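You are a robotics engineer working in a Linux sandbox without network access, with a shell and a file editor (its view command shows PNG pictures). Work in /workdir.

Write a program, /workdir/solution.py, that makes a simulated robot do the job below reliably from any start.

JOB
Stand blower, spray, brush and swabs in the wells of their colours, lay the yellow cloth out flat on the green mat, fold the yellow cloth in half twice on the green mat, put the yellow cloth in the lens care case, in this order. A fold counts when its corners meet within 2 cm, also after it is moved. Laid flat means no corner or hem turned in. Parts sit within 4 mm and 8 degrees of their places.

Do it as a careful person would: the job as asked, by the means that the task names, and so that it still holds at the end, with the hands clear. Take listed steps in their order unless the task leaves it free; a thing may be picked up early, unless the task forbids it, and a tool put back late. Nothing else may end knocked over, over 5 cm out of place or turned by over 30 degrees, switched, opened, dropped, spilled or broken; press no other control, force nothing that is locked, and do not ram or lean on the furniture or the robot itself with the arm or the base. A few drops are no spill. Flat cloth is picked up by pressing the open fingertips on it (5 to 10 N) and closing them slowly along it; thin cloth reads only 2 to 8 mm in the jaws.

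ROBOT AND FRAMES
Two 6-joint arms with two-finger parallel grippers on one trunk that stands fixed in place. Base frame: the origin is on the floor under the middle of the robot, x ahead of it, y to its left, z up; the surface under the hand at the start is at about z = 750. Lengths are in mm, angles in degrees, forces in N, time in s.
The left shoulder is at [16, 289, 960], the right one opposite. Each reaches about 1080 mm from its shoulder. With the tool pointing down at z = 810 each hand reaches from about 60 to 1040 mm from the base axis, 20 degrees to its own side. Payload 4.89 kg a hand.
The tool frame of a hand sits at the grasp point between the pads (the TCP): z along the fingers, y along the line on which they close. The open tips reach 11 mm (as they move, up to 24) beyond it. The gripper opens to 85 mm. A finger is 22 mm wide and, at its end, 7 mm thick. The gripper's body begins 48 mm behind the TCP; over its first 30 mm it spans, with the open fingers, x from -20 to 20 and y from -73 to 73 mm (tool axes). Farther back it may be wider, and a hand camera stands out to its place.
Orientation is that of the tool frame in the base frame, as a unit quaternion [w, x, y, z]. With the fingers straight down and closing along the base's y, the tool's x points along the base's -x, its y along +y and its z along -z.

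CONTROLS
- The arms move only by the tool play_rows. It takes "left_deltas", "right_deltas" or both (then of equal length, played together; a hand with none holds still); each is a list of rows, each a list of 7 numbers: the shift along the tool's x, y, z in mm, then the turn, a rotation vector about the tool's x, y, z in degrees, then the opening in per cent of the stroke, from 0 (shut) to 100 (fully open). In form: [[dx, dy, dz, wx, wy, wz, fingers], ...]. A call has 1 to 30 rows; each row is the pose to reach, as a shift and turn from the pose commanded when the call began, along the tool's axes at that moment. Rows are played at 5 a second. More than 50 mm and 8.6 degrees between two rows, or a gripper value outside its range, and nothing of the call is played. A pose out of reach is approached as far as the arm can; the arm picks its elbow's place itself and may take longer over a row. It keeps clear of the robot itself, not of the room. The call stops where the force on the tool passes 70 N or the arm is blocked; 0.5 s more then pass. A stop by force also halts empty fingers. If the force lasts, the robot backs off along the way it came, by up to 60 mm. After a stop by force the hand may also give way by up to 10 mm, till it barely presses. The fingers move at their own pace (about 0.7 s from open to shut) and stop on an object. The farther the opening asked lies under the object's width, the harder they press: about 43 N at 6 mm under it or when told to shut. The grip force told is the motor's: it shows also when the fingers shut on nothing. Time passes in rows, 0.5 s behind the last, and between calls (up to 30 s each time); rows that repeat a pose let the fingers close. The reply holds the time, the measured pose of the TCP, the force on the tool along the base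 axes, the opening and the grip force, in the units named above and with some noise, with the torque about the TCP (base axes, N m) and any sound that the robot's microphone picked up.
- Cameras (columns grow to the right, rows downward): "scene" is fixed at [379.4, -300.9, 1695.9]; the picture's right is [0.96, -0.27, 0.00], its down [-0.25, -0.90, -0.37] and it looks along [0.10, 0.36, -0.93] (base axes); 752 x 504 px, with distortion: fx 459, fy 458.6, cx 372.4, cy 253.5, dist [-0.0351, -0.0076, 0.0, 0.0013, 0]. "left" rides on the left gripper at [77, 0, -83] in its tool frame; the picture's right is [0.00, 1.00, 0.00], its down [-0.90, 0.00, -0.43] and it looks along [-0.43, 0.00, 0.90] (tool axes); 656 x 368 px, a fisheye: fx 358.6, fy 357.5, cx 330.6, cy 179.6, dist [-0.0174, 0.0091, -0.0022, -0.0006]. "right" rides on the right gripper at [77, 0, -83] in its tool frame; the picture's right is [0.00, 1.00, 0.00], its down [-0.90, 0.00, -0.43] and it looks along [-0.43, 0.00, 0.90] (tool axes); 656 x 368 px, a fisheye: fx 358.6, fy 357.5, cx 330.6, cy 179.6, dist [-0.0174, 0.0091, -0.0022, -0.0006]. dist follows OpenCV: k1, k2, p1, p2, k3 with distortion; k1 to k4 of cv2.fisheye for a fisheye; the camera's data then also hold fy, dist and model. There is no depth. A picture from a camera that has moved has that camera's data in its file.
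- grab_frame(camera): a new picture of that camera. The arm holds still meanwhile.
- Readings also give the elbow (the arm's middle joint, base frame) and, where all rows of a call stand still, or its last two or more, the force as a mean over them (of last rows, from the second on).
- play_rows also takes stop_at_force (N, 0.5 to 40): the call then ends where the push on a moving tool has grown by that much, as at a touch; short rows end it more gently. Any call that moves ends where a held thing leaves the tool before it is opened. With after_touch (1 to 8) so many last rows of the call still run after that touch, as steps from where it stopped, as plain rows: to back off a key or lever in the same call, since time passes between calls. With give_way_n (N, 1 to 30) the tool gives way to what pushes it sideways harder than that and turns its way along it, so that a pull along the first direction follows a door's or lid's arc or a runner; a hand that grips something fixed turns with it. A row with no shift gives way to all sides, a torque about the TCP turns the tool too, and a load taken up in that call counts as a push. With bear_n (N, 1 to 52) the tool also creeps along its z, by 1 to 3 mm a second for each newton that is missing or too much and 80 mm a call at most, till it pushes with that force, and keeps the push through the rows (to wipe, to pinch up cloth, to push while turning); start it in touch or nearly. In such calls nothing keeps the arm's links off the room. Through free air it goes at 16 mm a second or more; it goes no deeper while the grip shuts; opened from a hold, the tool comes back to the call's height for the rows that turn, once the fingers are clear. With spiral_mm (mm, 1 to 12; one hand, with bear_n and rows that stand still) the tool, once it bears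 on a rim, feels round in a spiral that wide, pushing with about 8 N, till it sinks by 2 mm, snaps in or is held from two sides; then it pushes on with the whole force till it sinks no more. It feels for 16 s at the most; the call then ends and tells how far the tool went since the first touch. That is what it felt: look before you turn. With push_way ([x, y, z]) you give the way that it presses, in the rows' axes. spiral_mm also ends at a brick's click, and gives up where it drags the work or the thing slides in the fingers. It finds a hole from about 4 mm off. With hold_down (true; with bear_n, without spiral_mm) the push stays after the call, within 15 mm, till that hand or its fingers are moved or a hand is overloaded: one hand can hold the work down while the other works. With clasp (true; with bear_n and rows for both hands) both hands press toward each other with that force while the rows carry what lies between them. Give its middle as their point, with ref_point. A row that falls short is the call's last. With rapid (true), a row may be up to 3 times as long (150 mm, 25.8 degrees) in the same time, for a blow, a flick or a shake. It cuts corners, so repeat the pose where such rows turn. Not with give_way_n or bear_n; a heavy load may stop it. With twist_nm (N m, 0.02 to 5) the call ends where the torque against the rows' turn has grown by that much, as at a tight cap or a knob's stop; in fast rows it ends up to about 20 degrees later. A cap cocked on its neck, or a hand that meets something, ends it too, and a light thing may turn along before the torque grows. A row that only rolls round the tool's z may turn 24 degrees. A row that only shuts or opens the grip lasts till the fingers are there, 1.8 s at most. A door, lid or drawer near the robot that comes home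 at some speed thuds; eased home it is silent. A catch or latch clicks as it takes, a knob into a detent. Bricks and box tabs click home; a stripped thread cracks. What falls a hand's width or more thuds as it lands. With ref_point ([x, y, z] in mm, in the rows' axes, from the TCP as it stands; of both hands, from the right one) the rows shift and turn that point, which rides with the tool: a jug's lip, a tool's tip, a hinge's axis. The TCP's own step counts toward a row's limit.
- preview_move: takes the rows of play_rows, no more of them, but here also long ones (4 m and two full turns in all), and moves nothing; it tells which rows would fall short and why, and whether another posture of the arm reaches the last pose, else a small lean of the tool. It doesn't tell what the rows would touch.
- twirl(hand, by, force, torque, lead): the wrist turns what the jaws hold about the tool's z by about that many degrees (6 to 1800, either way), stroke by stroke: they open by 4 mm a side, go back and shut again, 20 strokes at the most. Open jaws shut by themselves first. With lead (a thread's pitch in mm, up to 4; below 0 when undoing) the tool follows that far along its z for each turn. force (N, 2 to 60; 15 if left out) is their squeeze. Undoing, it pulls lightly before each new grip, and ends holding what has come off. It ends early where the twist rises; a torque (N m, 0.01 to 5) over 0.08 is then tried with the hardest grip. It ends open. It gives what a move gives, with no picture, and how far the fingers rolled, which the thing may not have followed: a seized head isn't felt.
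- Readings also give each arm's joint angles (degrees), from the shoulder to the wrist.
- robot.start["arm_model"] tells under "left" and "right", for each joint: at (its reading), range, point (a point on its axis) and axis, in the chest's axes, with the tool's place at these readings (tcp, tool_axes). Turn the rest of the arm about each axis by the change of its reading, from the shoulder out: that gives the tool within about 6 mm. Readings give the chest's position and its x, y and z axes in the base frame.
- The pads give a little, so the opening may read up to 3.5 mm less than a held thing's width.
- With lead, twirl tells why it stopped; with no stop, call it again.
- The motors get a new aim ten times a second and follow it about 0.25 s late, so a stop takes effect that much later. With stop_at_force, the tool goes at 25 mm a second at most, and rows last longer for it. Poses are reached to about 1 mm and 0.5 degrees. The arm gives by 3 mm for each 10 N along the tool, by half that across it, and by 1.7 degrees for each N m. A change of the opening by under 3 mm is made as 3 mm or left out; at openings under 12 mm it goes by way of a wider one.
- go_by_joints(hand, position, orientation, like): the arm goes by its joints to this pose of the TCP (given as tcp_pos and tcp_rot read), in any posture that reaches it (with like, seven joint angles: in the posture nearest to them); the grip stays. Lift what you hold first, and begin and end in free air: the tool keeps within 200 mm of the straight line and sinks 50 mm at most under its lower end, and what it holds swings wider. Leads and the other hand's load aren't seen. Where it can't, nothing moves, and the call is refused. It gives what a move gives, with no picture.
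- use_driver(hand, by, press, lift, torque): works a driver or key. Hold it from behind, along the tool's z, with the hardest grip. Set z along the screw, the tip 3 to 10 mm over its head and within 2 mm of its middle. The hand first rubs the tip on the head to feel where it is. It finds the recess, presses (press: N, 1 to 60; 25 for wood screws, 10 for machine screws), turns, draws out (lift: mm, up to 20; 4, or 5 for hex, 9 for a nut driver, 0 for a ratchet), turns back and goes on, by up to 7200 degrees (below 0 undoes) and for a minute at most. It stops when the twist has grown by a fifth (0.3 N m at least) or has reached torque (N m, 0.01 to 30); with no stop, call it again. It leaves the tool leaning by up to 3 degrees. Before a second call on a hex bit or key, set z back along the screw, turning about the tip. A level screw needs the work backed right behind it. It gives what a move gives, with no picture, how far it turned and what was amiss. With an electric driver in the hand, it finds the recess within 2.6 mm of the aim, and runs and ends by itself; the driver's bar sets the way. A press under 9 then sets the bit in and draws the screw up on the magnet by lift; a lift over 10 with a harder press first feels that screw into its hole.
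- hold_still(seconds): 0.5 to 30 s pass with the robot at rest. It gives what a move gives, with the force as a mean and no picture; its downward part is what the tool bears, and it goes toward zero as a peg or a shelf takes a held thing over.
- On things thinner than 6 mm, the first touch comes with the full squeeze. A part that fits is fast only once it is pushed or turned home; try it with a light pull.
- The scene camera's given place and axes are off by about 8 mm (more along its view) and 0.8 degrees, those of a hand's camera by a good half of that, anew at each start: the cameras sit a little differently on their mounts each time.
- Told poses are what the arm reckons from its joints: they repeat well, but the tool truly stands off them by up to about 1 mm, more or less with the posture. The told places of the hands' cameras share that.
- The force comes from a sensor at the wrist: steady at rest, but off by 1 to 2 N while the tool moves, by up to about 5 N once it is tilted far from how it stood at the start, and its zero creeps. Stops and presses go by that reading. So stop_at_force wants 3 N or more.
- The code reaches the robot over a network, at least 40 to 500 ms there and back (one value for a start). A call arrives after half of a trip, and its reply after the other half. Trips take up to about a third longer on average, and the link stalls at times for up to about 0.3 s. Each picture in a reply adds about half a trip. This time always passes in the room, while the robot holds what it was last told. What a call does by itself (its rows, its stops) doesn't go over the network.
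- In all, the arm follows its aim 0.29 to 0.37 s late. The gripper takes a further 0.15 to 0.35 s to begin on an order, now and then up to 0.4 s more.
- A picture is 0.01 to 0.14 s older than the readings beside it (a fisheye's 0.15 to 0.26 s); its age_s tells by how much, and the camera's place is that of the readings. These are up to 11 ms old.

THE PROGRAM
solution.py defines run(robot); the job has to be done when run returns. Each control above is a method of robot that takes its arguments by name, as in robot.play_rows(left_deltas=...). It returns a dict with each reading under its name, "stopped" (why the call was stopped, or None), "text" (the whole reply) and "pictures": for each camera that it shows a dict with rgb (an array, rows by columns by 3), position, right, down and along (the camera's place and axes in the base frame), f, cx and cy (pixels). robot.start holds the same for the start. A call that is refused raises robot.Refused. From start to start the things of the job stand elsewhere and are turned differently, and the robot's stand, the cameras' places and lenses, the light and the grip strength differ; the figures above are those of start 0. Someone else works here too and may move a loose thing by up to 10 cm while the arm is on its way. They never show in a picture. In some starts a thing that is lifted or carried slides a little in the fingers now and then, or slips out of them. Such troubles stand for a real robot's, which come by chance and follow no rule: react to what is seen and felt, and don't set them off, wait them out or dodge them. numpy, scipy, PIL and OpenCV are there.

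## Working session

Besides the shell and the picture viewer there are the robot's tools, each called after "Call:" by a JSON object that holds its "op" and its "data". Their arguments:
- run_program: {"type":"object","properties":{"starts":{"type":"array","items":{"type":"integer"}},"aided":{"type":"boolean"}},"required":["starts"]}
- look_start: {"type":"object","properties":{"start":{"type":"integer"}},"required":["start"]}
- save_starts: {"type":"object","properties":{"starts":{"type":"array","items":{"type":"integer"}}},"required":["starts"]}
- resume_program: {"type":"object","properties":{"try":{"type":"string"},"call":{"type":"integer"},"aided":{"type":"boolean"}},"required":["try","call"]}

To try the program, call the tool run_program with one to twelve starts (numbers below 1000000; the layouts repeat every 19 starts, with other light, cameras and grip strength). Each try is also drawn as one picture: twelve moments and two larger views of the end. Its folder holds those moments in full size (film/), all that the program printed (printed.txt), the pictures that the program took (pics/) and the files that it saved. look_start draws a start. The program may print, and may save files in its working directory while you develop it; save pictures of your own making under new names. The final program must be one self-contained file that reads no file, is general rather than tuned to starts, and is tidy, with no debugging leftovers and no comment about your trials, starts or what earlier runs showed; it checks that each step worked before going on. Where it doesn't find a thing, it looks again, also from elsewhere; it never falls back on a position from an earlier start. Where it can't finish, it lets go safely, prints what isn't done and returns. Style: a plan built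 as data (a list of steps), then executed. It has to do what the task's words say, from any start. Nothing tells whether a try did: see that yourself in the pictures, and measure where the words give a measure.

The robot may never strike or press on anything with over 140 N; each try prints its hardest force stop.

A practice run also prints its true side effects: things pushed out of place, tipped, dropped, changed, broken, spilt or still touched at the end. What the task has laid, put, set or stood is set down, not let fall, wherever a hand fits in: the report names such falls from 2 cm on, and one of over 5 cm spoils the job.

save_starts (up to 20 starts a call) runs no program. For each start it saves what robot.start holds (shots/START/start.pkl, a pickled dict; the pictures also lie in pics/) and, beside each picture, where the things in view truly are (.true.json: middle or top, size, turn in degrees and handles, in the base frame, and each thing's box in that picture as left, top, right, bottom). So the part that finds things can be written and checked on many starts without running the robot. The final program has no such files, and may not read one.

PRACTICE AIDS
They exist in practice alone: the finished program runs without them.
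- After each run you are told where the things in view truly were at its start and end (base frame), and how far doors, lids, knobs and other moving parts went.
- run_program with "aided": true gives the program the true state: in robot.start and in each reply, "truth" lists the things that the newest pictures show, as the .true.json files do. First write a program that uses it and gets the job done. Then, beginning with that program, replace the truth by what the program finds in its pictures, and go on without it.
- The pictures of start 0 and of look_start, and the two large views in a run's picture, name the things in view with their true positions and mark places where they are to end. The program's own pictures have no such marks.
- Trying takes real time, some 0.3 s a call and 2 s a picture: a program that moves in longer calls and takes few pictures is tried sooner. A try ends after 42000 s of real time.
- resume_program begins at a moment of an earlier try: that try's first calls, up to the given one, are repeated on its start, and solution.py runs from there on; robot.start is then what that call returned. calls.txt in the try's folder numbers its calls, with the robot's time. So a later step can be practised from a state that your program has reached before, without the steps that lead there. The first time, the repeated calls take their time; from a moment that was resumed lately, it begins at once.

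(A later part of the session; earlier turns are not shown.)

```bash
cd /workdir; cat dev/src/10_camera.py dev/src/20_vision.py
```

```text
"""Stands four lens care items in their wells, spreads and folds the cloth, and packs it.

Lengths are in mm, angles in degrees, forces in N; places are in the base frame.
"""
import itertools
from collections import namedtuple

import cv2
import numpy as np
from scipy import ndimage
from scipy.optimize import least_squares, minimize
from scipy.spatial.transform import Rotation as Rot

HANDS = ('left', 'right')
TABLE_Z = 750.0
MAT_Z = 752.0


class Trouble(Exception):
    """A step cannot be finished."""


# ---------------------------------------------------------------- plane geometry

def unit(angle):
    return np.array([np.cos(np.radians(angle)), np.sin(np.radians(angle))])


def heading(v):
    return float(np.degrees(np.arctan2(v[1], v[0])))


def turned(points, angle):
    c, s = unit(angle)
    return np.asarray(points, float) @ np.array([[c, s], [-s, c]])


def wrap(angle, near=0.0, period=360.0):
    return (angle - near + period / 2) % period - period / 2 + near


def norm(v):
    return np.linalg.norm(v, axis=-1)


def at(xy, z):
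    return np.array([xy[0], xy[1], z], float)


def box_corners(middle, size, angle=0.0):
    signs = np.array([[1, 1], [-1, 1], [-1, -1], [1, -1]])
    return turned(signs * np.asarray(size) / 2, angle) + middle


def box_distance(points, middle, size, angle=0.0):
    """Signed distance of points from a rectangle, negative inside."""
    q = np.abs(turned(np.asarray(points) - middle, -angle)) - np.asarray(size) / 2
    return norm(np.maximum(q, 0)) + np.minimum(q.max(axis=-1), 0)


# ---------------------------------------------------------------- cameras

class View:
    """A picture with its camera; `mount` is a small shift and turn of the camera in its own axes."""

    def __init__(self, picture, mount=None, gap=85.0):
        self.picture = picture
        self.rgb = np.ascontiguousarray(picture['rgb'])
        self.fisheye = picture.get('model') == 'fisheye'
        self.dist = np.array(picture.get('dist', np.zeros(5)), float)
        self.focal = np.array([picture['f'], picture.get('fy', picture['f'])])
        self.middle = np.array([picture['cx'], picture['cy']])
        self.told_axes = np.stack([picture[k] for k in ('right', 'down', 'along')], axis=1)
        self.eye, self.axes = self.pose(np.zeros(6) if mount is None else mount)
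        self.clear = np.ones(self.rgb.shape[:2], np.uint8)
        if self.fisheye:
            finger = FINGER_SHUT + (FINGER_OPEN - FINGER_SHUT) * gap / 85
            for side in (1, -1):
                cv2.fillPoly(self.clear, [np.int32(finger * [side, 1] + self.middle)], 0)

    def pose(self, mount):
        turn = Rot.from_rotvec(mount[3:], degrees=True).as_matrix()
        return self.picture['position'] + self.told_axes @ mount[:3], self.told_axes @ turn

    def project(self, points):
        x, y, z = np.moveaxis((np.asarray(points, float) - self.eye) @ self.axes, -1, 0)
        k = self.dist
        if self.fisheye:
            r = np.maximum(np.hypot(x, y), 1e-9)
            t = np.arctan2(r, z)
            gain = t * np.polyval([k[3], k[2], k[1], k[0], 1], t * t) / r
            u, v = x * gain, y * gain
            valid = t < 1.35
        else:
            a, b = x / np.maximum(z, 1), y / np.maximum(z, 1)
            r2 = a * a + b * b
            gain = np.polyval([k[4], k[1], k[0], 1], r2)
            u = a * gain + 2 * k[2] * a * b + k[3] * (r2 + 2 * a * a)
            v = b * gain + k[2] * (r2 + 2 * b * b) + 2 * k[3] * a * b
            valid = r2 < 1.6
        return np.where(valid[..., None], np.stack([u, v], -1) * self.focal + self.middle, -1000.0)

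    def rays(self, pixels):
        """Unit rays through pixels, in the camera's own axes."""
        matrix = np.array([[self.focal[0], 0, self.middle[0]], [0, self.focal[1], self.middle[1]], [0, 0, 1]])
        undo = cv2.fisheye.undistortPoints if self.fisheye else cv2.undistortPoints
        flat = undo(np.asarray(pixels, float).reshape(-1, 1, 2), matrix, self.dist).reshape(-1, 2)
        rays = np.column_stack([flat, np.ones(len(flat))])
        return rays / norm(rays)[:, None]

    def on_level(self, pixels, z):
        return hit_level(self.eye, self.rays(pixels) @ self.axes.T, z)

    def sample(self, image, points):
        uv = self.project(points).astype(np.float32)
        grid = uv.reshape(-1, uv.shape[-2], 2)
        out = cv2.remap(image, grid[..., 0], grid[..., 1], cv2.INTER_LINEAR)
        return out.reshape(uv.shape[:-1] + image.shape[2:])


def hit_level(eye, rays, z):
    return eye[:2] + rays[:, :2] * ((z - eye[2]) / np.minimum(rays[:, 2], -1e-3))[:, None]


# A finger's outline in a hand camera's picture, in pixels from the middle.
FINGER_OPEN = np.array([[325, 200], [275, 115], [200, 110], [150, 42], [105, 42], [90, 95], [115, 200]])
FINGER_SHUT = np.array([[290, 200], [130, 90], [60, 80], [38, 14], [-4, 14], [-4, 95], [-4, 200]])


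class Plan:
    """A view redrawn from above on the level z: rows run along x, columns along y."""

    def __init__(self, view, middle, half, z, step=1.0):
        self.view, self.z, self.step = view, z, step
        self.origin = np.asarray(middle, float)[:2] - half
        count = int(2 * half / step) + 1
        self.xy = self.origin + step * np.stack(np.mgrid[:count, :count], -1)
        uv = view.project(np.dstack([self.xy, np.full((count, count), z)])).astype(np.float32)
        self.rgb = cv2.remap(view.rgb, uv[..., 0], uv[..., 1], cv2.INTER_LINEAR)
        self.seen = cv2.remap(view.clear * 255, uv[..., 0], uv[..., 1], cv2.INTER_LINEAR) > 250

    def place(self, pixels):
        return self.origin + self.step * np.asarray(pixels, float)[..., ::-1]

    def read(self, image, xy):
        index = np.moveaxis((np.asarray(xy, float) - self.origin) / self.step, -1, 0)
        return ndimage.map_coordinates(image, index, order=1, mode='constant')


def peak(scores):
    """Place (column, row) and height of a map's peak, to a fraction of a cell."""
    _, top, _, (col, row) = cv2.minMaxLoc(scores)
    place = np.array([col, row], float)
    if 0 < col < scores.shape[1] - 1 and 0 < row < scores.shape[0] - 1:
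        for axis, (a, b) in enumerate([(scores[row, col - 1], scores[row, col + 1]),
                                       (scores[row - 1, col], scores[row + 1, col])]):
            place[axis] += 0.5 * (b - a) / max(2 * top - a - b, 1e-6)
    return place, top


def common_marks(first, second, middle, search):
    """Rays of two views to the same marks in the grain of the table top."""
    patch, plans, greys = 14, [], []
    for view in (first, second):
        plan = Plan(view, middle, 330, TABLE_Z)
        grey = np.log(plan.rgb.astype(np.float32)[..., :2].sum(axis=2) + 20)
        greys.append(cv2.GaussianBlur(grey, (0, 0), 1.2) - cv2.GaussianBlur(grey, (0, 0), 6))
        plans.append(plan)
    bare = [(is_colour(p.rgb, 'wood') | is_colour(p.rgb, 'green')) & p.seen for p in plans]
    usable = ndimage.minimum_filter(ndimage.median_filter(bare[0] & bare[1], 5), 2 * patch + 9, mode='constant')
    usable &= ndimage.minimum_filter(np.ones_like(usable), 2 * (patch + search) + 3, mode='constant')
    marks = cv2.goodFeaturesToTrack(greys[0], 250, 0.002, 12, mask=usable.astype(np.uint8), blockSize=13)
    pairs = []
    for col, row in ([] if marks is None else marks[:, 0].astype(int)):
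        reach = patch + search
        scores = cv2.matchTemplate(greys[1][row - reach:row + reach + 1, col - reach:col + reach + 1],
                                   greys[0][row - patch:row + patch + 1, col - patch:col + patch + 1],
                                   cv2.TM_CCOEFF_NORMED)
        place, score = peak(scores)
        if score > 0.7 and np.abs(place - search).max() < search - 1:
            pairs.append([[col, row], place - search + [col, row]])
    pairs = np.array(pairs, float).reshape(-1, 2, 2)
    rays = []
    for k, plan in enumerate(plans):
        points = np.column_stack([plan.place(pairs[:, k]), np.full(len(pairs), TABLE_Z)])
        rays.append((points - plan.view.eye) @ plan.view.axes)
    levels = np.where(plans[0].read(is_colour(plans[0].rgb, 'green') * 1.0, plans[0].place(pairs[:, 0])) > 0.5,
                      MAT_Z, TABLE_Z)
    return rays[0], rays[1], levels


def fit_mounts(shots, middle):
    """How each camera sits on its mount, from the agreement of its views of the table top."""
    names = sorted({name for name, _ in shots})
    spread = np.concatenate([[8, 8, 12, 0.8, 0.8, 0.8] if n == 'scene' else [4, 4, 4, 0.5, 0.5, 0.5]
                             for n in names])
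    values, misses = np.zeros(6 * len(names)), np.zeros(0)
    for search in (26, 6):
        mounts = dict(zip(names, values.reshape(-1, 6)))
        views = [(name, View(picture, mounts[name])) for name, picture in shots]
        links = [(a, b, *common_marks(a[1], b[1], middle, search))
                 for a, b in itertools.combinations(views, 2)]

        def gaps(x):
            trial = dict(zip(names, x.reshape(-1, 6)))
            out = []
            for a, b, rays_a, rays_b, levels in links:
                (eye_a, axes_a), (eye_b, axes_b) = a[1].pose(trial[a[0]]), b[1].pose(trial[b[0]])
                out.append(hit_level(eye_a, rays_a @ axes_a.T, levels) - hit_level(eye_b, rays_b @ axes_b.T, levels))
            return np.concatenate(out)

        for scale in (4.0, 0.7):
            values = least_squares(lambda x: np.concatenate([gaps(x).ravel(), x / spread]), values,
                                   loss='cauchy', f_scale=scale, x_scale=spread, max_nfev=25).x
        misses = norm(gaps(values))
    return dict(zip(names, values.reshape(-1, 6))), misses


# ---------------------------------------------------------------- colours

# Hue range (0 to 180, may wrap), least saturation, least brightness.
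COLOURS = {
    'wood': (170, 15, 45, 30),
    'orange': (5, 18, 120, 70),
    'yellow': (18, 36, 70, 45),
    'green': (40, 88, 70, 25),
    'blue': (98, 120, 80, 35),
    'purple': (128, 158, 70, 30),
}


def is_colour(rgb, name):
    low, high, saturation, brightness = COLOURS[name]
    h, s, v = cv2.split(cv2.cvtColor(rgb, cv2.COLOR_RGB2HSV))
    hue = (h >= low) & (h <= high) if low < high else (h >= low) | (h <= high)
    return hue & (s >= saturation) & (v >= brightness)


def ramp(x, low, high):
    return np.clip((x - low) / (high - low), 0, 1).astype(np.float32)


def likeness(rgb, name):
    """How much each pixel looks like the paint of an item or of its well, 0 to 1."""
    soft = cv2.GaussianBlur(rgb, (0, 0), 0.7)
    r, g, b = np.moveaxis(soft.astype(np.float32) + 4, -1, 0)
    top = np.maximum(np.maximum(r, g), b)
    colourless = ramp((top - np.minimum(np.minimum(r, g), b)) / top, 0.42, 0.25)
    if name == 'plain':
        return colourless
    if name == 'dark':
        return ramp(r / np.median(r), 0.75, 0.45)
    if name == 'orange':
        return is_colour(soft, name) * ramp((g - b) / top, 0.15, 0.27)
    if name == 'green':
        return is_colour(soft, name) * ramp(b / g, 0.67, 0.57)
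    return is_colour(soft, name).astype(np.float32)


def largest_patch(mask):
    labels, count = ndimage.label(mask)
    return labels == 1 + np.argmax(np.bincount(labels.ravel())[1:]) if count else mask


def climb(score, start, steps):
    """The nearest maximum of a score."""
    start = np.asarray(start, float)
    found = minimize(lambda x: -score(x), start, method='Nelder-Mead',
                     options={'initial_simplex': np.vstack([start, start + np.diag(steps)]),
                              'xatol': 0.03, 'fatol': 1e-4})
    return found.x, -found.fun


def grid(*ranges):
    """All combinations of (half width, step) offsets."""
    axes = [np.arange(-half, half + step / 2, step) for half, step in ranges]
    return np.stack(np.meshgrid(*axes, indexing='ij'), -1).reshape(-1, len(axes))


# ---------------------------------------------------------------- the mat

MAT_SIZE = np.array([296.0, 320.0])
Spot = namedtuple('Spot', 'middle angle')


def find_mat(views, near, half):
    """The mat, placed by its near, far and right edges; the case may cover its left part."""
    plans = [Plan(view, near, half, MAT_Z, 2.0) for view in views]
    green = np.any([is_colour(p.rgb, 'green') & p.seen for p in plans], axis=0)
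    patch = largest_patch(ndimage.binary_opening(green, np.ones((9, 9))))
    if patch.sum() * 4 < 0.3 * MAT_SIZE.prod():
        return None
    points = plans[0].xy[patch & ~ndimage.binary_erosion(patch)]
    angle = min(np.arange(-20, 20.1, 0.25),
                key=lambda a: np.ptp(turned(points, -a)[:, 0]) - np.percentile(turned(points - points.mean(0), -a)[:, 1], 1)
                + np.percentile(turned(points - points.mean(0), -a)[:, 1], 12))
    x, y = turned(points, -angle).T
    if abs(np.ptp(x) - MAT_SIZE[0]) > 25:
        return None
    middle = [(x.min() + x.max()) / 2, np.percentile(y, 6) - 1 + MAT_SIZE[1] / 2]
    return Spot(turned(middle, angle), float(angle))


# ---------------------------------------------------------------- the items

# parts: (colour, [(height, radius), ...]) from the foot up; well: place in the case's own axes.
Item = namedtuple('Item', 'name colour parts width grip_height well well_radius')
ITEMS = (
    Item('blower', 'orange', [('orange', [(0, 17), (20, 17), (32, 22), (52, 22), (68, 8)]),
                              ('dark', [(68, 6.5), (98, 2)])], 44, 56, (-68, 98.3), 20),
    Item('spray', 'blue', [('blue', [(0, 15), (58, 15)]),
                           ('plain', [(58, 9), (68, 9), (68.1, 6.5), (83, 6.5)])], 30, 53, (-18, 98.3), 18),
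    Item('brush', 'green', [('green', [(0, 11), (48, 11)]), (None, [(48, 8.5), (60, 8.5)]),
                            ('plain', [(60, 8), (78, 11.5), (88, 6)])], 22, 50, (27, 98.3), 14),
    Item('swabs', 'purple', [('purple', [(0, 13), (62, 13)]),
                             ('plain', [(62, 14), (74, 14)])], 26, 48, (71, 98.3), 16),
)
CIRCLE = np.array([unit(a) for a in range(0, 360, 6)])


def item_height(item):
    return item.parts[-1][1][-1][0]


def slices(item):
    """Height, radius and part number of thin slices of an item."""
    rows = []
    for number, (_, profile) in enumerate(item.parts):
        heights, radii = np.array(profile, float).T
        for h in np.linspace(heights[0], heights[-1], int(np.ptp(heights) / 2) + 1):
            rows.append((h, np.interp(h, heights, radii), number))
    return np.array(rows).T


def discs(item, eye, foot):
    """An upright item's slices as the eye throws them on the level of its foot."""
    heights, radii, numbers = slices(item)
    gain = (eye[2] - foot[2]) / (eye[2] - foot[2] - heights)
    return eye[:2] + (foot[:2] - eye[:2]) * gain[:, None], radii * gain, numbers.astype(int)


def outline(middles, radii):
    """Points and outward normals round a union of discs."""
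    points = middles[:, None] + radii[:, None, None] * CIRCLE
    depth = (radii - norm(points[:, :, None] - middles)).max(axis=2)
    points, normals = points[depth < 0.02], np.broadcast_to(CIRCLE, points.shape)[depth < 0.02]
    _, keep = np.unique(np.round(points / 2.5), axis=0, return_index=True)
    return points[keep], normals[keep]


def item_scores(view, item, feet):
    """For each foot place, how well the colours show the item upright there; and the share of it in view."""
    feet = np.asarray(feet, float)
    maps = {c: likeness(view.rgb, c) for c, _ in item.parts if c}
    clear = view.clear.astype(np.float32)
    away = feet[:, :2] - view.eye[:2]
    distances = norm(away)
    along = away / np.maximum(distances, 1e-6)[:, None]
    across = along[:, ::-1] * [-1, 1]
    scores, shares = np.zeros(len(feet)), np.zeros(len(feet))
    bands = np.round(distances / 20)
    for band in np.unique(bands):
        chosen = np.flatnonzero(bands == band)
        foot = at(view.eye[:2] + [distances[chosen].mean(), 0], feet[0, 2])
        middles, radii, numbers = discs(item, view.eye, foot)
        middles = middles - foot[:2]
        rim, normals = outline(middles, radii)
        cells = grid((2 * radii.max() + middles[-1, 0], 3.0), (radii.max(), 3.0))
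        inside = norm(cells[:, None] - middles) < radii
        owner = np.where(inside, numbers, -1).max(axis=1)

        def mean_of(image, local, most):
            local = local[np.linspace(0, len(local) - 1, min(most, len(local))).astype(int)]
            xy = (feet[chosen, None, :2] + local[:, :1] * along[chosen, None] + local[:, 1:] * across[chosen, None])
            points = np.dstack([xy, np.full(xy.shape[:2], feet[0, 2])])
            seen = view.sample(clear, points)
            return (view.sample(image, points) * seen).sum(axis=1) / np.maximum(seen.sum(axis=1), 1), seen.mean(axis=1)

        body = cells[owner == 0] if (owner == 0).sum() > 5 else rim
        head_colour = item.parts[-1][0]
        in_body, share = mean_of(maps[item.colour], body, 50)
        round_body, _ = mean_of(maps[item.colour], rim + 4 * normals, 40)
        in_head, _ = mean_of(maps[head_colour], cells[owner == len(item.parts) - 1], 25)
        scores[chosen] = (in_body - round_body) * (0.4 + 0.6 * in_head)
        shares[chosen] = share
    return scores, shares


def edge_score(view, item, foot):
    """A score of the sideways shift of an upright item: the colour step across its outline."""
    plan = Plan(view, foot, 230, foot[2], 0.75)
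    logs = np.log(cv2.GaussianBlur(plan.rgb.astype(np.float32), (0, 0), 0.8) + 12)
    layers = [logs[..., 1] * 0.7, (logs[..., 0] - logs[..., 1]) * 1.5, (logs[..., 1] - logs[..., 2]) * 1.5]
    middles, radii, _ = discs(item, view.eye, foot)
    rim, normals = outline(middles, radii)
    nearest = np.abs(norm(rim[:, None] - middles) - radii).argmin(axis=1)
    gain = (radii / slices(item)[1])[nearest, None]
    keep = plan.read(ndimage.binary_erosion(plan.seen, iterations=6) * 1.0, rim) > 0.9
    rim, normals, gain = rim[keep], normals[keep], gain[keep]

    def score(shift):
        points = rim + gain * np.asarray(shift)[..., None, :]
        steps = [plan.read(layer, points + 1.2 * normals) - plan.read(layer, points - 1.2 * normals) for layer in layers]
        return np.sqrt(np.sqrt(np.square(steps).sum(axis=0))).sum(axis=-1) / 60
    return score


def find_item(views, item, near, half, level=TABLE_Z, exclude=None):
    """Where an item stands upright, or None."""
    def best_of(places):
        feet = np.column_stack([places, np.full(len(places), level)])
        scores, shares = np.moveaxis(np.array([item_scores(v, item, feet) for v in views]), 1, 0)
        weights = ramp(shares, 0.45, 0.9)
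        total = (scores * weights).sum(axis=0) / np.maximum(weights.sum(axis=0), 1)
        return places[total.argmax()], total.max()

    places = np.asarray(near) + grid((half, 4.0), (half, 4.0))
    if exclude is not None:
        places = places[~exclude(places)]
    place, score = best_of(places)
    place, score = best_of(place + grid((6, 1.0), (6, 1.0)))
    note('item', item.name, place, score)
    if score < 0.25:
        return None
    edges = [edge_score(v, item, at(place, level)) for v in views]
    shifts = grid((4, 1.0), (4, 1.0))
    start = shifts[sum(edge(shifts) for edge in edges).argmax()]
    return place + climb(lambda x: sum(edge(x) for edge in edges), start, [0.5, 0.5])[0]


# ---------------------------------------------------------------- the case

CASE_SIZE = np.array([200.0, 275.0])
CASE_TOP_Z, WELL_TOP_Z, CASE_FLOOR_Z = 779.0, 772.0, 755.0
TRAY_MIDDLE, TRAY_SIZE = np.array([0.0, -38.0]), np.array([194.0, 193.0])
CASE_WALLS = [((-98.5, -136), (-98.5, 136)), ((98.5, -136), (98.5, 136)), ((-98.5, -136), (98.5, -136)),
              ((-98.5, 136), (98.5, 136)), ((-98.5, 60), (98.5, 60))]


def on_case(case, local):
    return case.middle + turned(local, case.angle)


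def ridge_score(view, points, normals, z, width):
    """A score of the case's place: how much brighter than their sides the given thin rims are."""
    image = np.log(cv2.GaussianBlur(view.rgb.astype(np.float32).sum(axis=2), (0, 0), 0.8) + 30)
    local = points + np.array([0, -width, width])[:, None, None] * normals
    clear = cv2.erode(view.clear, np.ones((5, 5)), borderValue=0)

    def score(x):
        xy = turned(local, x[2]) + x[:2]
        uv = view.project(np.dstack([xy, np.full(xy.shape[:2], z + (x[3] if len(x) > 3 else 0))]))
        index = [uv[..., 1], uv[..., 0]]
        rim, one, other = ndimage.map_coordinates(image, index, order=1, mode='nearest')
        seen = ndimage.map_coordinates(clear, index, order=0).all(axis=0)
        return (np.tanh(2 * rim - one - other) * seen).sum() / len(points)
    return score


def wall_score(view):
    points = np.concatenate([np.linspace(a, b, 40) for a, b in CASE_WALLS])
    normals = np.concatenate([[(1, 0) if a[0] == b[0] else (0, 1)] * 40 for a, b in CASE_WALLS])
    return ridge_score(view, points, normals, CASE_TOP_Z, 3.5)


def ring_score(view, items):
    points = np.concatenate([item.well + item.well_radius * CIRCLE for item in items])
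    return ridge_score(view, points, np.concatenate([CIRCLE] * len(items)), WELL_TOP_Z, 2.6)


def find_case(views, near, half):
    """The case, by its grey shape and the colours of its wells, then by the rims of its walls."""
    step = 4.0
    plans = [Plan(view, near, half + 200, WELL_TOP_Z + 4, step / 2) for view in views]
    seen = np.maximum(sum(p.seen.astype(np.float32) for p in plans), 1)

    def merged(maps, size):
        return cv2.blur(sum(m * p.seen for m, p in zip(maps, plans)).astype(np.float32) / seen, (size, size))

    grey = merged([2 * likeness(p.rgb, 'plain') - 1 for p in plans], 5)
    paints = [merged([likeness(p.rgb, item.colour) for p in plans], 19) for item in ITEMS]
    body = grid((88, 44), (125, 25))
    body = body[body[:, 1] < 60]
    edge = np.concatenate([np.linspace(a, b, 6, endpoint=False) for a, b in
                           zip(box_corners(0, CASE_SIZE + 34), np.roll(box_corners(0, CASE_SIZE + 34), 1, axis=0))])
    margin, size = int(200 / (step / 2)), len(grey)

    def shifted(image, local, angle):
        rows, cols = np.round(turned(local, angle) / (step / 2)).astype(int) + margin
        return image[rows:rows + size - 2 * margin:2, cols:cols + size - 2 * margin:2]

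    best = (-np.inf, None)
    for angle in np.arange(0, 360, 4.0):
        shape = (sum(shifted(grey, p, angle) for p in body) / len(body)
                 - sum(shifted(grey, p, angle) for p in edge) / len(edge))
        total = shape + sum(np.minimum(shifted(paint, item.well, angle), 0.3) for paint, item in zip(paints, ITEMS))
        index = np.unravel_index(total.argmax(), total.shape)
        if total[index] > best[0]:
            best = (total[index], np.array([*plans[0].xy[margin + 2 * index[0], margin + 2 * index[1]], angle]))
    if best[0] < 1.2:
        return None
    walls = [wall_score(view) for view in views]

    def score(x):
        return sum(wall(x) for wall in walls) / len(walls)

    guess = best[1]
    for offsets in (grid((12, 3), (12, 3), (4.5, 1.5)), grid((2, 1), (2, 1), (1, 0.5))):
        guess = max(guess + offsets, key=score)
    guess, height = climb(score, guess, [0.5, 0.5, 0.3])
    note('case', guess, best[0], height)
    return Spot(guess[:2], wrap(guess[2])) if height > 0.12 else None


def find_well(view, case, item, empty):
    """The middle of an item's well, from the bright rims of the empty wells; None if they do not show."""
    rings, walls, own = ring_score(view, empty), wall_score(view), ring_score(view, [item])
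    guess = np.array([*case.middle, case.angle])
    guess = max(guess + grid((4, 1), (4, 1), (0, 1)), key=lambda x: rings(x) + walls(x))
    guess, _ = climb(lambda x: rings(x) + walls(x), [*guess, 0], [0.5, 0.5, 0.3, 1.0])
    shift, height = climb(lambda x: own([*(guess[:2] + x), *guess[2:]]), [0, 0], [0.4, 0.4])
    note('well', guess, shift, height)
    if height < 0.15 or norm(shift) > 2.5:
        return None
    return on_case(Spot(guess[:2] + shift, guess[2]), item.well)
```

```bash
cd /workdir; cat dev/src/30_motion.py dev/devhooks.py
```

```text
# ---------------------------------------------------------------- the robot

OPEN = 85.0
POINTING_DOWN = Rot.from_matrix(np.diag([-1.0, 1.0, -1.0]))
CAMERA_BACK, CAMERA_UP = 77.0, 83.0
OUTWARD = {'left': 1.0, 'right': -1.0}

# yaw: heading from the camera to the fingers, which close across it; lean: where the fingertips point.
Pose = namedtuple('Pose', 'pos yaw gap lean', defaults=[(0.0, 0.0)])


class Slipped(Exception):
    """What a hand held has left it."""


class Blocked(Exception):
    """A move ended against something."""


def rotation(pose):
    tilt = Rot.from_rotvec([pose.lean[1], -pose.lean[0], 0], degrees=True)
    return tilt * Rot.from_euler('z', pose.yaw, degrees=True) * POINTING_DOWN


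def between(a, b, share):
    return Pose(*(np.asarray(p, float) + (np.asarray(q, float) - p) * share for p, q in zip(a, b)))


def tip_reach(gap):
    """How far the fingertips stand out beyond the grasp point."""
    return 24 - 13 * (gap / OPEN) ** 2.5


def other(hand):
    return HANDS[1 - HANDS.index(hand)]


class Rig:
    """The two arms and three cameras, moved by poses in the base frame."""

    def __init__(self, robot):
        self.robot = robot
        self.readings = dict(robot.start)
        self.mounts = {}
        chest = np.array(robot.start['chest position'])
        self.shoulder = {hand: chest + robot.start['arm_model'][hand]['point'][0] for hand in HANDS}
        self.aim = {hand: Pose(None, 0.0, min(self.width(hand), OPEN)) for hand in HANDS}
        for hand in HANDS:
            self.sync(hand)

    def pos(self, hand):
        return np.array(self.readings[hand + '_tcp_pos'], float)

    def force(self, hand):
        return np.array(self.readings[hand + '_contact_force'], float)

    def width(self, hand):
        return self.readings[hand + '_width']

    def sync(self, hand, pressing=0.0):
        """Takes the measured pose as the commanded one; a pressing arm has given way."""
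        w, x, y, z = self.readings[hand + '_tcp_rot']
        turn = Rot.from_quat([x, y, z, w])
        axis = turn.apply([0, 0, 1])
        lean = axis[:2] / max(norm(axis[:2]), 1e-9) * np.degrees(np.arccos(np.clip(-axis[2], -1, 1)))
        level = rotation(Pose(None, 0.0, 0.0, lean))
        yaw = -np.degrees((level.inv() * turn).as_rotvec()[2])
        old = self.aim[hand]
        self.aim[hand] = Pose(self.pos(hand) + 0.3 * pressing * axis, wrap(yaw, old.yaw), old.gap, lean)

    def bearing(self, hand, xy):
        """The heading of the arm when its hand is over a place."""
        way = np.asarray(xy)[:2] - self.shoulder[hand][:2]
        return heading(way) + OUTWARD[hand] * np.degrees(np.arcsin(min(133 / norm(way), 1)))

    def reaches(self, hand, pose, margin=12.0):
        axis = rotation(pose).apply([0, 0, 1])
        wrist = np.asarray(pose.pos) - 242 * axis
        bearing = self.bearing(hand, wrist)
        normal = at(unit(bearing + 90), 0)
        link = np.cross(axis, normal)
        knuckle = wrist - 100 * link / norm(link) - self.shoulder[hand]
        span = norm(knuckle - normal * (knuckle @ normal))
        return 150 < span < 817 - margin and abs(pose.yaw - bearing) < 165

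    def yaws(self, hand, xy, yaw, period=180.0):
        """The equivalent yaws that the wrist can take over a place, the nearest to its present one first."""
        choices = wrap(yaw, 0, period) + period * np.arange(-4, 5)
        return sorted(choices[np.abs(choices - self.bearing(hand, xy)) < 160], key=lambda y: abs(y - self.aim[hand].yaw))

    def move(self, paths, step=45.0, hold=0, **options):
        """Moves hands together through equally many poses each; True if a touch that was asked for ended it."""
        rows = {hand: [self.aim[hand]] for hand in paths}
        for leg in zip(*paths.values()):
            starts = [rows[hand][-1] for hand in paths]
            count = max(max(norm(np.asarray(b.pos) - a.pos) / step,
                            (abs(b.yaw - a.yaw) + norm(np.asarray(b.lean) - a.lean)) / 8.0, 1)
                        for a, b in zip(starts, leg))
            count = int(np.ceil(count))
            for hand, a, b in zip(paths, starts, leg):
                rows[hand] += [between(a, b, k / count) for k in range(1, count + 1)]
        rows = {hand: poses[1:] + poses[-1:] * hold for hand, poses in rows.items()}
        total = len(next(iter(rows.values())))
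        size = int(np.ceil(total / np.ceil(total / 30)))
        for first in range(0, total, size):
            if self.play({hand: poses[first:first + size] for hand, poses in rows.items()}, options):
                return True
        return False

    def play(self, rows, options):
        deltas = {}
        for hand, poses in rows.items():
            start, back = self.aim[hand].pos, rotation(self.aim[hand]).inv()
            deltas[hand + '_deltas'] = [
                [*back.apply(pose.pos - start).tolist(), *(back * rotation(pose)).as_rotvec(degrees=True).tolist(),
                 float(np.clip(pose.gap / OPEN * 100, 0, 100))] for pose in poses]
        reply = self.robot.play_rows(**deltas, **options)
        self.readings.update(reply)
        stopped = reply['stopped']
        for hand, poses in rows.items():
            self.aim[hand] = poses[-1]
            if stopped or 'bear_n' in options or norm(self.pos(hand) - poses[-1].pos) > 8:
                self.sync(hand, 0.0 if stopped else options.get('bear_n', 0.0))
        note('move', stopped, options, *[(hand, self.pos(hand), self.force(hand), self.width(hand)) for hand in rows])
        if not stopped:
            return False
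        if 'left the tool' in stopped:
            raise Slipped(stopped)
        if 'stop_at_force' in options or 'spiral_mm' in options:
            return True
        raise Blocked(stopped)

    def go(self, hand, *poses, **options):
        return self.move({hand: poses}, **options)

    def changed(self, hand, rise=0.0, **parts):
        """The hand's commanded pose with some parts changed."""
        pose = self.aim[hand]._replace(**parts)
        return pose._replace(pos=pose.pos + np.array([0, 0, rise]))

    def over(self, hand, pose, height):
        """Up to a height, across at that height and down to a pose."""
        now = self.aim[hand]
        top = max(height, pose.pos[2])
        return [now._replace(pos=at(now.pos, max(now.pos[2], height))), pose._replace(pos=at(pose.pos, top)), pose]

    def settle(self, *hands):
        self.move({hand: [self.aim[hand]] for hand in hands}, hold=1)

    def picture(self, camera):
        return self.robot.grab_frame(camera=camera)['pictures'][camera]

    def view(self, camera):
        """A new picture; a hand that takes one is at rest in free air, so its pose is read anew."""
        if camera in HANDS:
            self.sync(camera)
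        return View(self.picture(camera), self.mounts.get(camera), self.width(camera) if camera in HANDS else OPEN)


def camera_over(xy, height, yaw, back=0.0):
    """The pose that has the hand's camera at a height, `back` short of a place."""
    return Pose(at(np.asarray(xy) + unit(yaw) * (CAMERA_BACK - back), height - CAMERA_UP), yaw, OPEN)


# ---- dev hooks
import os, pickle, time, traceback
np.set_printoptions(precision=2, suppress=True, linewidth=250, legacy='1.25')
T0 = time.time()
DEV = {'calls': 0, 't': 0, 'log': None, 'truth': None}
def note(*a):
    if DEV['log']: print(f"[{DEV['calls']} {DEV['t']:.1f}|{time.time()-T0:.0f}]", *[round(float(x), 2) if isinstance(x, (float, np.floating)) else x for x in a], file=DEV['log'], flush=True)
class Spy:
    def __init__(s, r): s.r = r; s.start = r.start; s.Refused = r.Refused; DEV['log'] = open('log.txt', 'w'); DEV['truth'] = r.start.get('truth')
    def __getattr__(s, n):
        def f(**k):
            rep = getattr(s.r, n)(**k); DEV['calls'] += 1; DEV['t'] = rep.get('time_s', DEV['t'])
            if 'truth' in rep: DEV['truth'] = rep['truth']
            return rep
        return f
_view = Rig.view
def _spyview(s, camera):
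    v = _view(s, camera); note('view', camera)
    pickle.dump({'pic': dict(v.picture), 'mount': s.mounts.get(camera), 'gap': s.width(camera) if camera in HANDS else 85., 'aim': {h: tuple(s.aim[h]) for h in HANDS}, 'truth': DEV['truth']}, open(f"v{DEV['calls']:03d}_{camera}.pkl", 'wb'))
    return v
Rig.view = _spyview
def truth(name, top=False):
    for t in DEV['truth'] or []:
        if t['name'] == name and ('top' in t) == top: return t
def ct(tag=''):
    t = truth('yellow cloth')
    if t is None: return None
    oc = np.array(t['own_corners']); note('TRUE', tag, oc.astype(int).tolist(), 'open', t['lies_open'], 'top', t['top_z'], 'sides', norm(oc - np.roll(oc, -1, 0)).round().tolist()); return oc
def save_state(b, tag):
    d = {k: v for k, v in b.__dict__.items() if k != 'rig'}
    d = {k: (('Spot', tuple(v)) if isinstance(v, Spot) else [i.name for i in v] if k == 'stood' else v) for k, v in d.items()}
    pickle.dump({'bench': d, 'mounts': b.rig.mounts, 'aim': {h: tuple(b.rig.aim[h]) for h in HANDS}, 'shoulder': b.rig.shoulder, 'readings': {k: v for k, v in b.rig.readings.items() if k != 'pictures'}}, open(f"state_{tag}.pkl", 'wb')); note('STATE', tag)
def load_state(robot, path):
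    d = pickle.load(open(path, 'rb')); r = robot.start
    robot.start = {**d['readings'], **r}
    b = Bench(robot)
    for k, v in d['bench'].items():
        setattr(b, k, Spot(*v[1]) if isinstance(v, tuple) and v[0] == 'Spot' else [i for i in ITEMS if i.name in v] if k == 'stood' else v)
    b.rig.mounts = d['mounts']; b.rig.aim = {h: Pose(*d['aim'][h]) for h in HANDS}
    return b
START = int(os.getcwd().split('start')[-1].split('_')[0]) if 'start' in os.getcwd() else -1
```

```bash
cd /workdir; cat dev/src/40_items.py
```

```text
# ---------------------------------------------------------------- the work place

CLEAR_Z = 905.0     # a hand's grasp point at this height passes over everything on the table


class Bench:
    """The robot and what is known of the things before it."""

    def __init__(self, robot):
        self.rig = Rig(robot)
        self.mat = None
        self.case = None
        self.case_home = None
        self.loose = {}     # item name -> where it stands on the table
        self.stood = []     # the items in their wells
        self.heap = np.zeros((0, 2))

    def on_mat(self, x, y):
        return self.mat.middle + turned([x, y], self.mat.angle)

    def rest_pose(self, hand):
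        return Pose(np.array([340.0, OUTWARD[hand] * 520, 1030.0]), 0.0, OPEN)

    def park(self, *hands):
        rig = self.rig
        away = [hand for hand in hands if norm(rig.aim[hand].pos - self.rest_pose(hand).pos) > 10]
        if away:
            rig.move({hand: rig.over(hand, self.rest_pose(hand), CLEAR_Z) for hand in away})

    def look(self, hand, pose):
        self.rig.go(hand, *self.rig.over(hand, pose, CLEAR_Z), hold=2)
        return self.rig.view(hand)

    def look_at(self, hand, xy, height, yaw=0.0):
        """A view with a place in the middle of the part of the picture that the fingers leave free."""
        pose = camera_over(xy, height, yaw, 0.3 * (height - TABLE_Z))
        while not self.rig.reaches(hand, pose):
            pose = pose._replace(pos=pose.pos + at(unit(heading(self.rig.shoulder[hand] - pose.pos)), 0) * 10)
        return self.look(hand, pose)

    def overview(self):
        """Views of the whole work place, from the scene camera and from both hands."""
        rig = self.rig
        self.park(*HANDS)
        views = [rig.view('scene')]
        for hand in HANDS:
            views.append(self.look_at(hand, self.on_mat(0, OUTWARD[hand] * 280), 1150))
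        return views


def survey(bench):
    """Finds the mat, measures how the cameras sit, then finds the case, the items and the cloth."""
    rig = bench.rig
    start_views = [View(picture) for picture in rig.robot.start['pictures'].values()]
    bench.park(*HANDS)
    shots = [('scene', rig.picture('scene'))]
    ahead = np.array([600.0, 0.0])
    mat = find_mat([View(shots[0][1])], ahead, 500) or find_mat(start_views, ahead, 500)
    for hand in HANDS:
        if mat is None:
            mat = find_mat([bench.look_at(hand, ahead + [0, OUTWARD[hand] * 100], 1250)], ahead, 500)
            bench.park(hand)
    if mat is None:
        raise Trouble('the green mat is not in sight')
    bench.mat = mat
    for yaw, height, back in ((80, 1010, 90), (0, 1100, 130), (-80, 1050, 110)):
        rig.move({hand: [camera_over(bench.on_mat(-40, OUTWARD[hand] * 240), height, OUTWARD[hand] * yaw, back)]
                  for hand in HANDS}, hold=2)
        shots += [(hand, rig.picture(hand)) for hand in HANDS]
    rig.mounts, misses = fit_mounts(shots, mat.middle)
    note('mounts', rig.mounts, len(misses), np.median(misses))
    views = [View(picture, rig.mounts[name]) for name, picture in shots]
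    bench.mat = find_mat(views, mat.middle, 300) or mat
    bench.case = find_case(views[:1] + views[1::2], bench.on_mat(0, 250), 300)
    if bench.case is None:
        locate_case(bench, 'left')
    take_stock(bench, views[:1] + views[2::2], bench.on_mat(0, -280), 300)


def take_stock(bench, views, near, half):
    """Notes where the loose items and the cloth are."""
    for item in ITEMS:
        if item not in bench.stood:
            place = find_item(views, item, near, half, exclude=lambda xy: in_case(bench, xy))
            if place is not None:
                bench.loose[item.name] = place
    plan = Plan(views[0], near, half, TABLE_Z + 15, 10.0)
    bench.heap = plan.xy[largest_patch(is_colour(plan.rgb, 'yellow'))]


def in_case(bench, xy):
    return box_distance(xy, bench.case.middle, CASE_SIZE, bench.case.angle) < 8


def locate_case(bench, hand, view=None):
    """Finds the case again: in a given view, then from above, then from everywhere."""
    near = bench.case.middle if bench.case else bench.on_mat(0, 250)
    case = view and find_case([view], near, 130)
    case = case or find_case([bench.look_at(hand, near, 1100)], near, 200)
    case = case or find_case(bench.overview(), bench.on_mat(0, 200), 450)
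    if not case:
        raise Trouble('the lens care case is not in sight')
    bench.case = case
    return case


# ---------------------------------------------------------------- standing the items

def obstacles(bench, but=None):
    """Places, radii and top heights of what stands about."""
    things = [(bench.loose[i.name], i.width / 2, TABLE_Z + item_height(i))
              for i in ITEMS if i.name in bench.loose and i is not but]
    things += [(on_case(bench.case, i.well), i.width / 2, CASE_FLOOR_Z + item_height(i)) for i in bench.stood]
    return things


def hand_clearance(bench, xy, yaw, but=None):
    """The room between a low hand (fingers, knuckles and camera) and the things that stand about."""
    room = [min(box_distance(place, xy, (34, 136), yaw), box_distance(place, xy - unit(yaw) * 70, (50, 40), yaw) + 25) - radius
            for place, radius, _ in obstacles(bench, but)]
    return min(room, default=100.0)


def grasp_yaw(bench, hand, item, place, liked):
    def merit(yaw):
        tips = place + np.outer([-1, 1], unit(yaw + 90)) * (item.width / 2 + 16)
        cloth = min(norm(bench.heap[:, None] - tips).min(initial=30.0), 30)
        return min(hand_clearance(bench, place, yaw, item), 25) + 0.4 * cloth - 0.02 * abs(yaw - liked)
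    return max(bench.rig.bearing(hand, place) + np.arange(-140, 141, 10), key=merit)


def carry_path(bench, item, start, goal):
    """Poses that take an item from one pose to another, as low as the things on the way allow."""
    count = int(max(norm(goal.pos[:2] - start.pos[:2]) / 15, 1)) + 1
    poses = [between(start, goal, share) for share in np.linspace(0, 1, count + 1)]
    xy = np.array([pose.pos[:2] for pose in poses])
    foot = np.full(len(xy), MAT_Z + 12)
    foot[box_distance(xy, bench.case.middle, CASE_SIZE, bench.case.angle) < 45] = CASE_TOP_Z + 14
    if len(bench.heap):
        foot[norm(xy[:, None] - bench.heap).min(axis=1) < item.width / 2 + 12] = TABLE_Z + 70
    for place, radius, top in obstacles(bench, item):
        for k, pose in enumerate(poses):
            if norm(xy[k] - place) < radius + item.width / 2 + 8 or \
                    box_distance(place, xy[k], (30, item.width + 24), pose.yaw) < radius + 4:
                foot[k] = max(foot[k], top + 10)
            elif box_distance(place, xy[k], (40, 140), pose.yaw) < radius + 6:
                foot[k] = max(foot[k], top - item.grip_height - 5)
    foot = ndimage.maximum_filter1d(foot, 3)
    foot = np.max(foot - 15 * np.abs(np.arange(len(xy))[:, None] - np.arange(len(xy))), axis=1)
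    lifted = [pose._replace(pos=at(pose.pos, z + item.grip_height)) for pose, z in zip(poses, foot)]
    bends = [k for k in range(len(xy)) if k in (0, len(xy) - 1) or abs(foot[k - 1] - 2 * foot[k] + foot[k + 1]) > 1]
    return [lifted[k] for k in bends] + [goal]


def holds(rig, hand, item):
    return abs(rig.width(hand) - item.width) < 7


def pick_item(bench, hand, item, liked_yaw):
    """Takes an upright item from the table; False if it is not where it was last seen or is missed."""
    rig = bench.rig
    gap = item.width + 24
    place = bench.loose[item.name]
    height = CLEAR_Z
    for _ in range(5):
        yaw = grasp_yaw(bench, hand, item, place, liked_yaw) if height == CLEAR_Z else rig.aim[hand].yaw
        pose = Pose(at(place, height), yaw, gap)
        if not rig.reaches(hand, pose):
            return False
        rig.go(hand, *(rig.over(hand, pose, CLEAR_Z) if height == CLEAR_Z else [pose]), hold=2)
        view = rig.view(hand)
        seen = find_item([view], item, place, 130, exclude=lambda xy: in_case(bench, xy))
        if seen is None:
            del bench.loose[item.name]
            return False
        shift, place = norm(seen - place), seen
        bench.loose[item.name] = place
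        if height < CLEAR_Z and shift < 4:
            break
        height = CLEAR_Z if shift > 15 else TABLE_Z + item_height(item) + tip_reach(gap) + 8
    else:
        return False
    grip = Pose(at(place, TABLE_Z + item.grip_height), rig.aim[hand].yaw, gap)
    rig.go(hand, grip._replace(pos=at(place, height)))
    if rig.go(hand, grip, step=5, stop_at_force=5):
        rig.go(hand, rig.changed(hand, 70))
        return False
    rig.go(hand, grip._replace(gap=item.width + 6), grip._replace(gap=item.width - 7), hold=1)
    if not holds(rig, hand, item):
        rig.go(hand, grip, rig.changed(hand, 70, gap=gap))
        return False
    del bench.loose[item.name]
    return True


def let_go(rig, hand, item):
    """Opens the fingers round a standing item and lifts them clear of it."""
    loose = rig.changed(hand, gap=item.width + 12)
    rig.go(hand, loose, hold=1)
    rig.go(hand, loose._replace(pos=loose.pos + [0, 0, item_height(item) - item.grip_height + 35]), step=20)


def set_down(bench, hand, item, place):
    rig = bench.rig
    above = rig.changed(hand, pos=at(place, MAT_Z + item.grip_height + 12))
    rig.go(hand, *carry_path(bench, item, rig.aim[hand], above), step=30)
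    rig.go(hand, rig.changed(hand, -30), step=3, stop_at_force=4)
    let_go(rig, hand, item)
    bench.loose[item.name] = np.asarray(place, float)


def free_spot(bench, item, hands):
    """A place on or by the mat, clear of other things, that the given hands reach."""
    def merit(xy):
        room = [norm(xy - place) - radius for place, radius, _ in obstacles(bench, item)]
        room += [box_distance(xy, bench.case.middle, CASE_SIZE, bench.case.angle) + 20,
                 norm(bench.heap - xy).min(initial=200.0) + 20]
        return min(*room, 95) - 0.05 * norm(xy - bench.on_mat(-40, -60))
    places = [bench.on_mat(x - 10, y - 20) for x, y in grid((80, 20), (120, 20))]
    return max((xy for xy in places
                if all(bench.rig.reaches(h, Pose(at(xy, CLEAR_Z), 0.0, OPEN), 25) for h in hands)), key=merit)


def well_poses(bench, hand, item):
    """Where the hand holds an item to look at its well, and where the item then stands in it."""
    well = on_case(bench.case, item.well)
    for yaw in (*bench.rig.yaws(hand, well, bench.case.angle + 180, 360), *bench.rig.yaws(hand, well, bench.case.angle, 360)):
        across = unit(bench.case.angle + 90)
        looking = Pose(at(well - 45 * across, CASE_TOP_Z + 16 + item.grip_height), yaw, item.width - 7)
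        seated = looking._replace(pos=at(well, CASE_FLOOR_Z + item.grip_height))
        if all(bench.rig.reaches(hand, p._replace(pos=at(p.pos, CLEAR_Z + 20))) for p in (looking, seated)):
            return looking, seated
    return None


def put_in_well(bench, hand, item):
    """Stands the held item in its well; False if it is still in the hand."""
    rig = bench.rig
    empty = [i for i in ITEMS if i not in bench.stood]
    for attempt in range(4):
        poses = well_poses(bench, hand, item)
        if poses is None:
            return False
        looking, seated = poses
        rig.go(hand, *carry_path(bench, item, rig.aim[hand], looking), step=35, hold=2)
        if not holds(rig, hand, item):
            raise Slipped(item.name)
        view = rig.view(hand)
        case = find_case([view], bench.case.middle, 120)
        if case is None:
            return False
        moved = norm(on_case(case, item.well) - on_case(bench.case, item.well))
        bench.case = case
        well = find_well(view, case, item, empty)
        if well is None or moved > 12:
            continue
        foot = rig.pos(hand) - [0, 0, item.grip_height]
        edge = edge_score(view, item, foot)
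        note('in hand', climb(edge, [0, 0], [0.5, 0.5]), well)
        mouth = seated._replace(pos=at(well, WELL_TOP_Z + 6 + item.grip_height))
        rig.go(hand, mouth._replace(pos=at(well, looking.pos[2])), mouth, step=15, hold=1)
        rig.go(hand, mouth._replace(pos=mouth.pos - [0, 0, 34]), step=3, stop_at_force=5)
        depth = WELL_TOP_Z + item.grip_height - rig.pos(hand)[2]
        note('depth', depth)
        if depth > 11:
            let_go(rig, hand, item)
            return True
        rig.go(hand, rig.changed(hand, 25), step=15)
    return False


def stands_in_well(bench, hand, item):
    rig = bench.rig
    rig.go(hand, rig.changed(hand, pos=at(rig.aim[hand].pos, CLEAR_Z + 10), gap=OPEN), hold=2)
    view = rig.view(hand)
    well = on_case(locate_case(bench, hand, view), item.well)
    place = find_item([view], item, well, 12, CASE_FLOOR_Z)
    note('stands', None if place is None else place - well)
    return place is not None and norm(place - well) < 5


def stand_item(bench, item):
    rig = bench.rig
    for _ in range(8):
        if item.name not in bench.loose:
            take_stock(bench, bench.overview(), bench.on_mat(0, -100), 500)
            if item.name not in bench.loose:
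                continue
        above = Pose(at(bench.loose[item.name], CLEAR_Z), 0.0, OPEN)
        takers = [hand for hand in HANDS[::-1] if rig.reaches(hand, above, 20)]
        if not takers:
            raise Trouble(f'the {item.name} is out of reach')
        hand = next((h for h in takers if well_poses(bench, h, item)), takers[0])
        bench.park(other(hand))
        poses = well_poses(bench, hand, item)
        try:
            if not pick_item(bench, hand, item, poses[0].yaw if poses else rig.aim[hand].yaw):
                continue
            if not put_in_well(bench, hand, item):
                set_down(bench, hand, item, free_spot(bench, item, HANDS))
            elif stands_in_well(bench, hand, item):
                bench.stood.append(item)
                return
        except (Slipped, Blocked):
            rig.go(hand, rig.changed(hand, 80, gap=OPEN))
    raise Trouble(f'the {item.name} does not stand in its well')


# ---------------------------------------------------------------- making room on the mat

WORK_SIZE = MAT_SIZE + [40, -10]


def free_table(views, case, near):
    """A map of how far each place is from anything that lies on the table, the case apart."""
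    plans = [Plan(view, near, 420, TABLE_Z, 3.0) for view in views]
    bare = np.any([(is_colour(p.rgb, 'wood') | is_colour(p.rgb, 'green')) & p.seen for p in plans], axis=0)
    bare |= box_distance(plans[0].xy, case.middle, CASE_SIZE, case.angle) < 18
    return plans[0], ndimage.distance_transform_edt(~ndimage.binary_opening(~bare, np.ones((4, 4)))) * 3.0


def slide_case(bench, goal):
    """Takes the case by a wall of its tray and slides it, unturned, till its middle is at the goal."""
    rig, hand = bench.rig, 'left'
    bench.park(other(hand))
    for _ in range(4):
        case = locate_case(bench, hand)
        shift = goal - case.middle
        if norm(shift) < 12:
            return
        grips = []
        for local, along in (((0, -136), 0), ((-98.5, -45), 90), ((98.5, -45), 90)):
            xy = on_case(case, local)
            for yaw in rig.yaws(hand, xy, case.angle + along):
                pose = Pose(at(xy, CASE_TOP_Z + 6), yaw, 24.0)
                if all(rig.reaches(hand, pose._replace(pos=at(p, CLEAR_Z))) for p in (xy, xy + shift)):
                    grips.append((min(hand_clearance(bench, xy, yaw), 50) - 0.3 * xy[1] - 0.05 * abs(yaw), pose))
        if not grips:
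            break
        pose = max(grips, key=lambda grip: grip[0])[1]
        above = pose._replace(pos=pose.pos + [0, 0, 26])
        try:
            rig.go(hand, *rig.over(hand, above, CLEAR_Z))
            if not rig.go(hand, pose, step=5, stop_at_force=6):
                rig.go(hand, pose._replace(gap=0.0), hold=1)
                if rig.width(hand) > 0.4:
                    rig.go(hand, rig.changed(hand, 4), hold=2)
                    end = rig.changed(hand, pos=rig.aim[hand].pos + at(shift, 0))
                    rig.go(hand, between(rig.aim[hand], end, 0.03), between(rig.aim[hand], end, 0.97), end, step=8)
                    rig.go(hand, rig.changed(hand, -4), step=2)
        except (Slipped, Blocked):
            pass
        rig.go(hand, rig.changed(hand, gap=24.0))
        rig.go(hand, rig.changed(hand, 40))
    if norm(goal - locate_case(bench, hand).middle) > 25:
        raise Trouble('the case could not be slid')


def make_room(bench):
    """Slides the case off the part of the mat that the cloth needs."""
    bench.park('right')
    view = bench.look_at('left', bench.case.middle + [30, 60], 1150)
    case = locate_case(bench, 'left', view)
    rim = np.concatenate([on_case(case, np.linspace(a, b, 25)) for a, b in CASE_WALLS[:4]])

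    def overlap(shift):
        return max(-box_distance(rim + shift, bench.mat.middle, WORK_SIZE, bench.mat.angle).min(), 0)

    if overlap(np.zeros(2)) < 15:
        return
    views = [view, bench.look_at('left', case.middle + [60, 140], 1120, -70), bench.rig.view('scene')]
    plan, room = free_table(views, case, case.middle + [0, 60])
    front = turned(rim - bench.mat.middle, -bench.mat.angle)[:, 0].min() + MAT_SIZE[0] / 2
    over_table = rim[turned(rim - bench.mat.middle, -bench.mat.angle)[:, 0] > 50 - MAT_SIZE[0] / 2]

    def cost(shift):
        tight = max(15 - min(plan.read(room, over_table + shift * [1, share]).min() for share in (0.5, 1)), 0)
        return norm(shift) + 6 * overlap(shift) + 30 * tight + 30 * max(min(front, 0) - front - shift[0], 0)

    shift = min(grid((60, 10), (110, 5)) + [-20, 110], key=cost)
    note('shift', shift, cost(shift))
    bench.case_home = case.middle
    slide_case(bench, case.middle + shift)


def case_back(bench):
    if bench.case_home is not None:
        slide_case(bench, bench.case_home)
        bench.case_home = None
```

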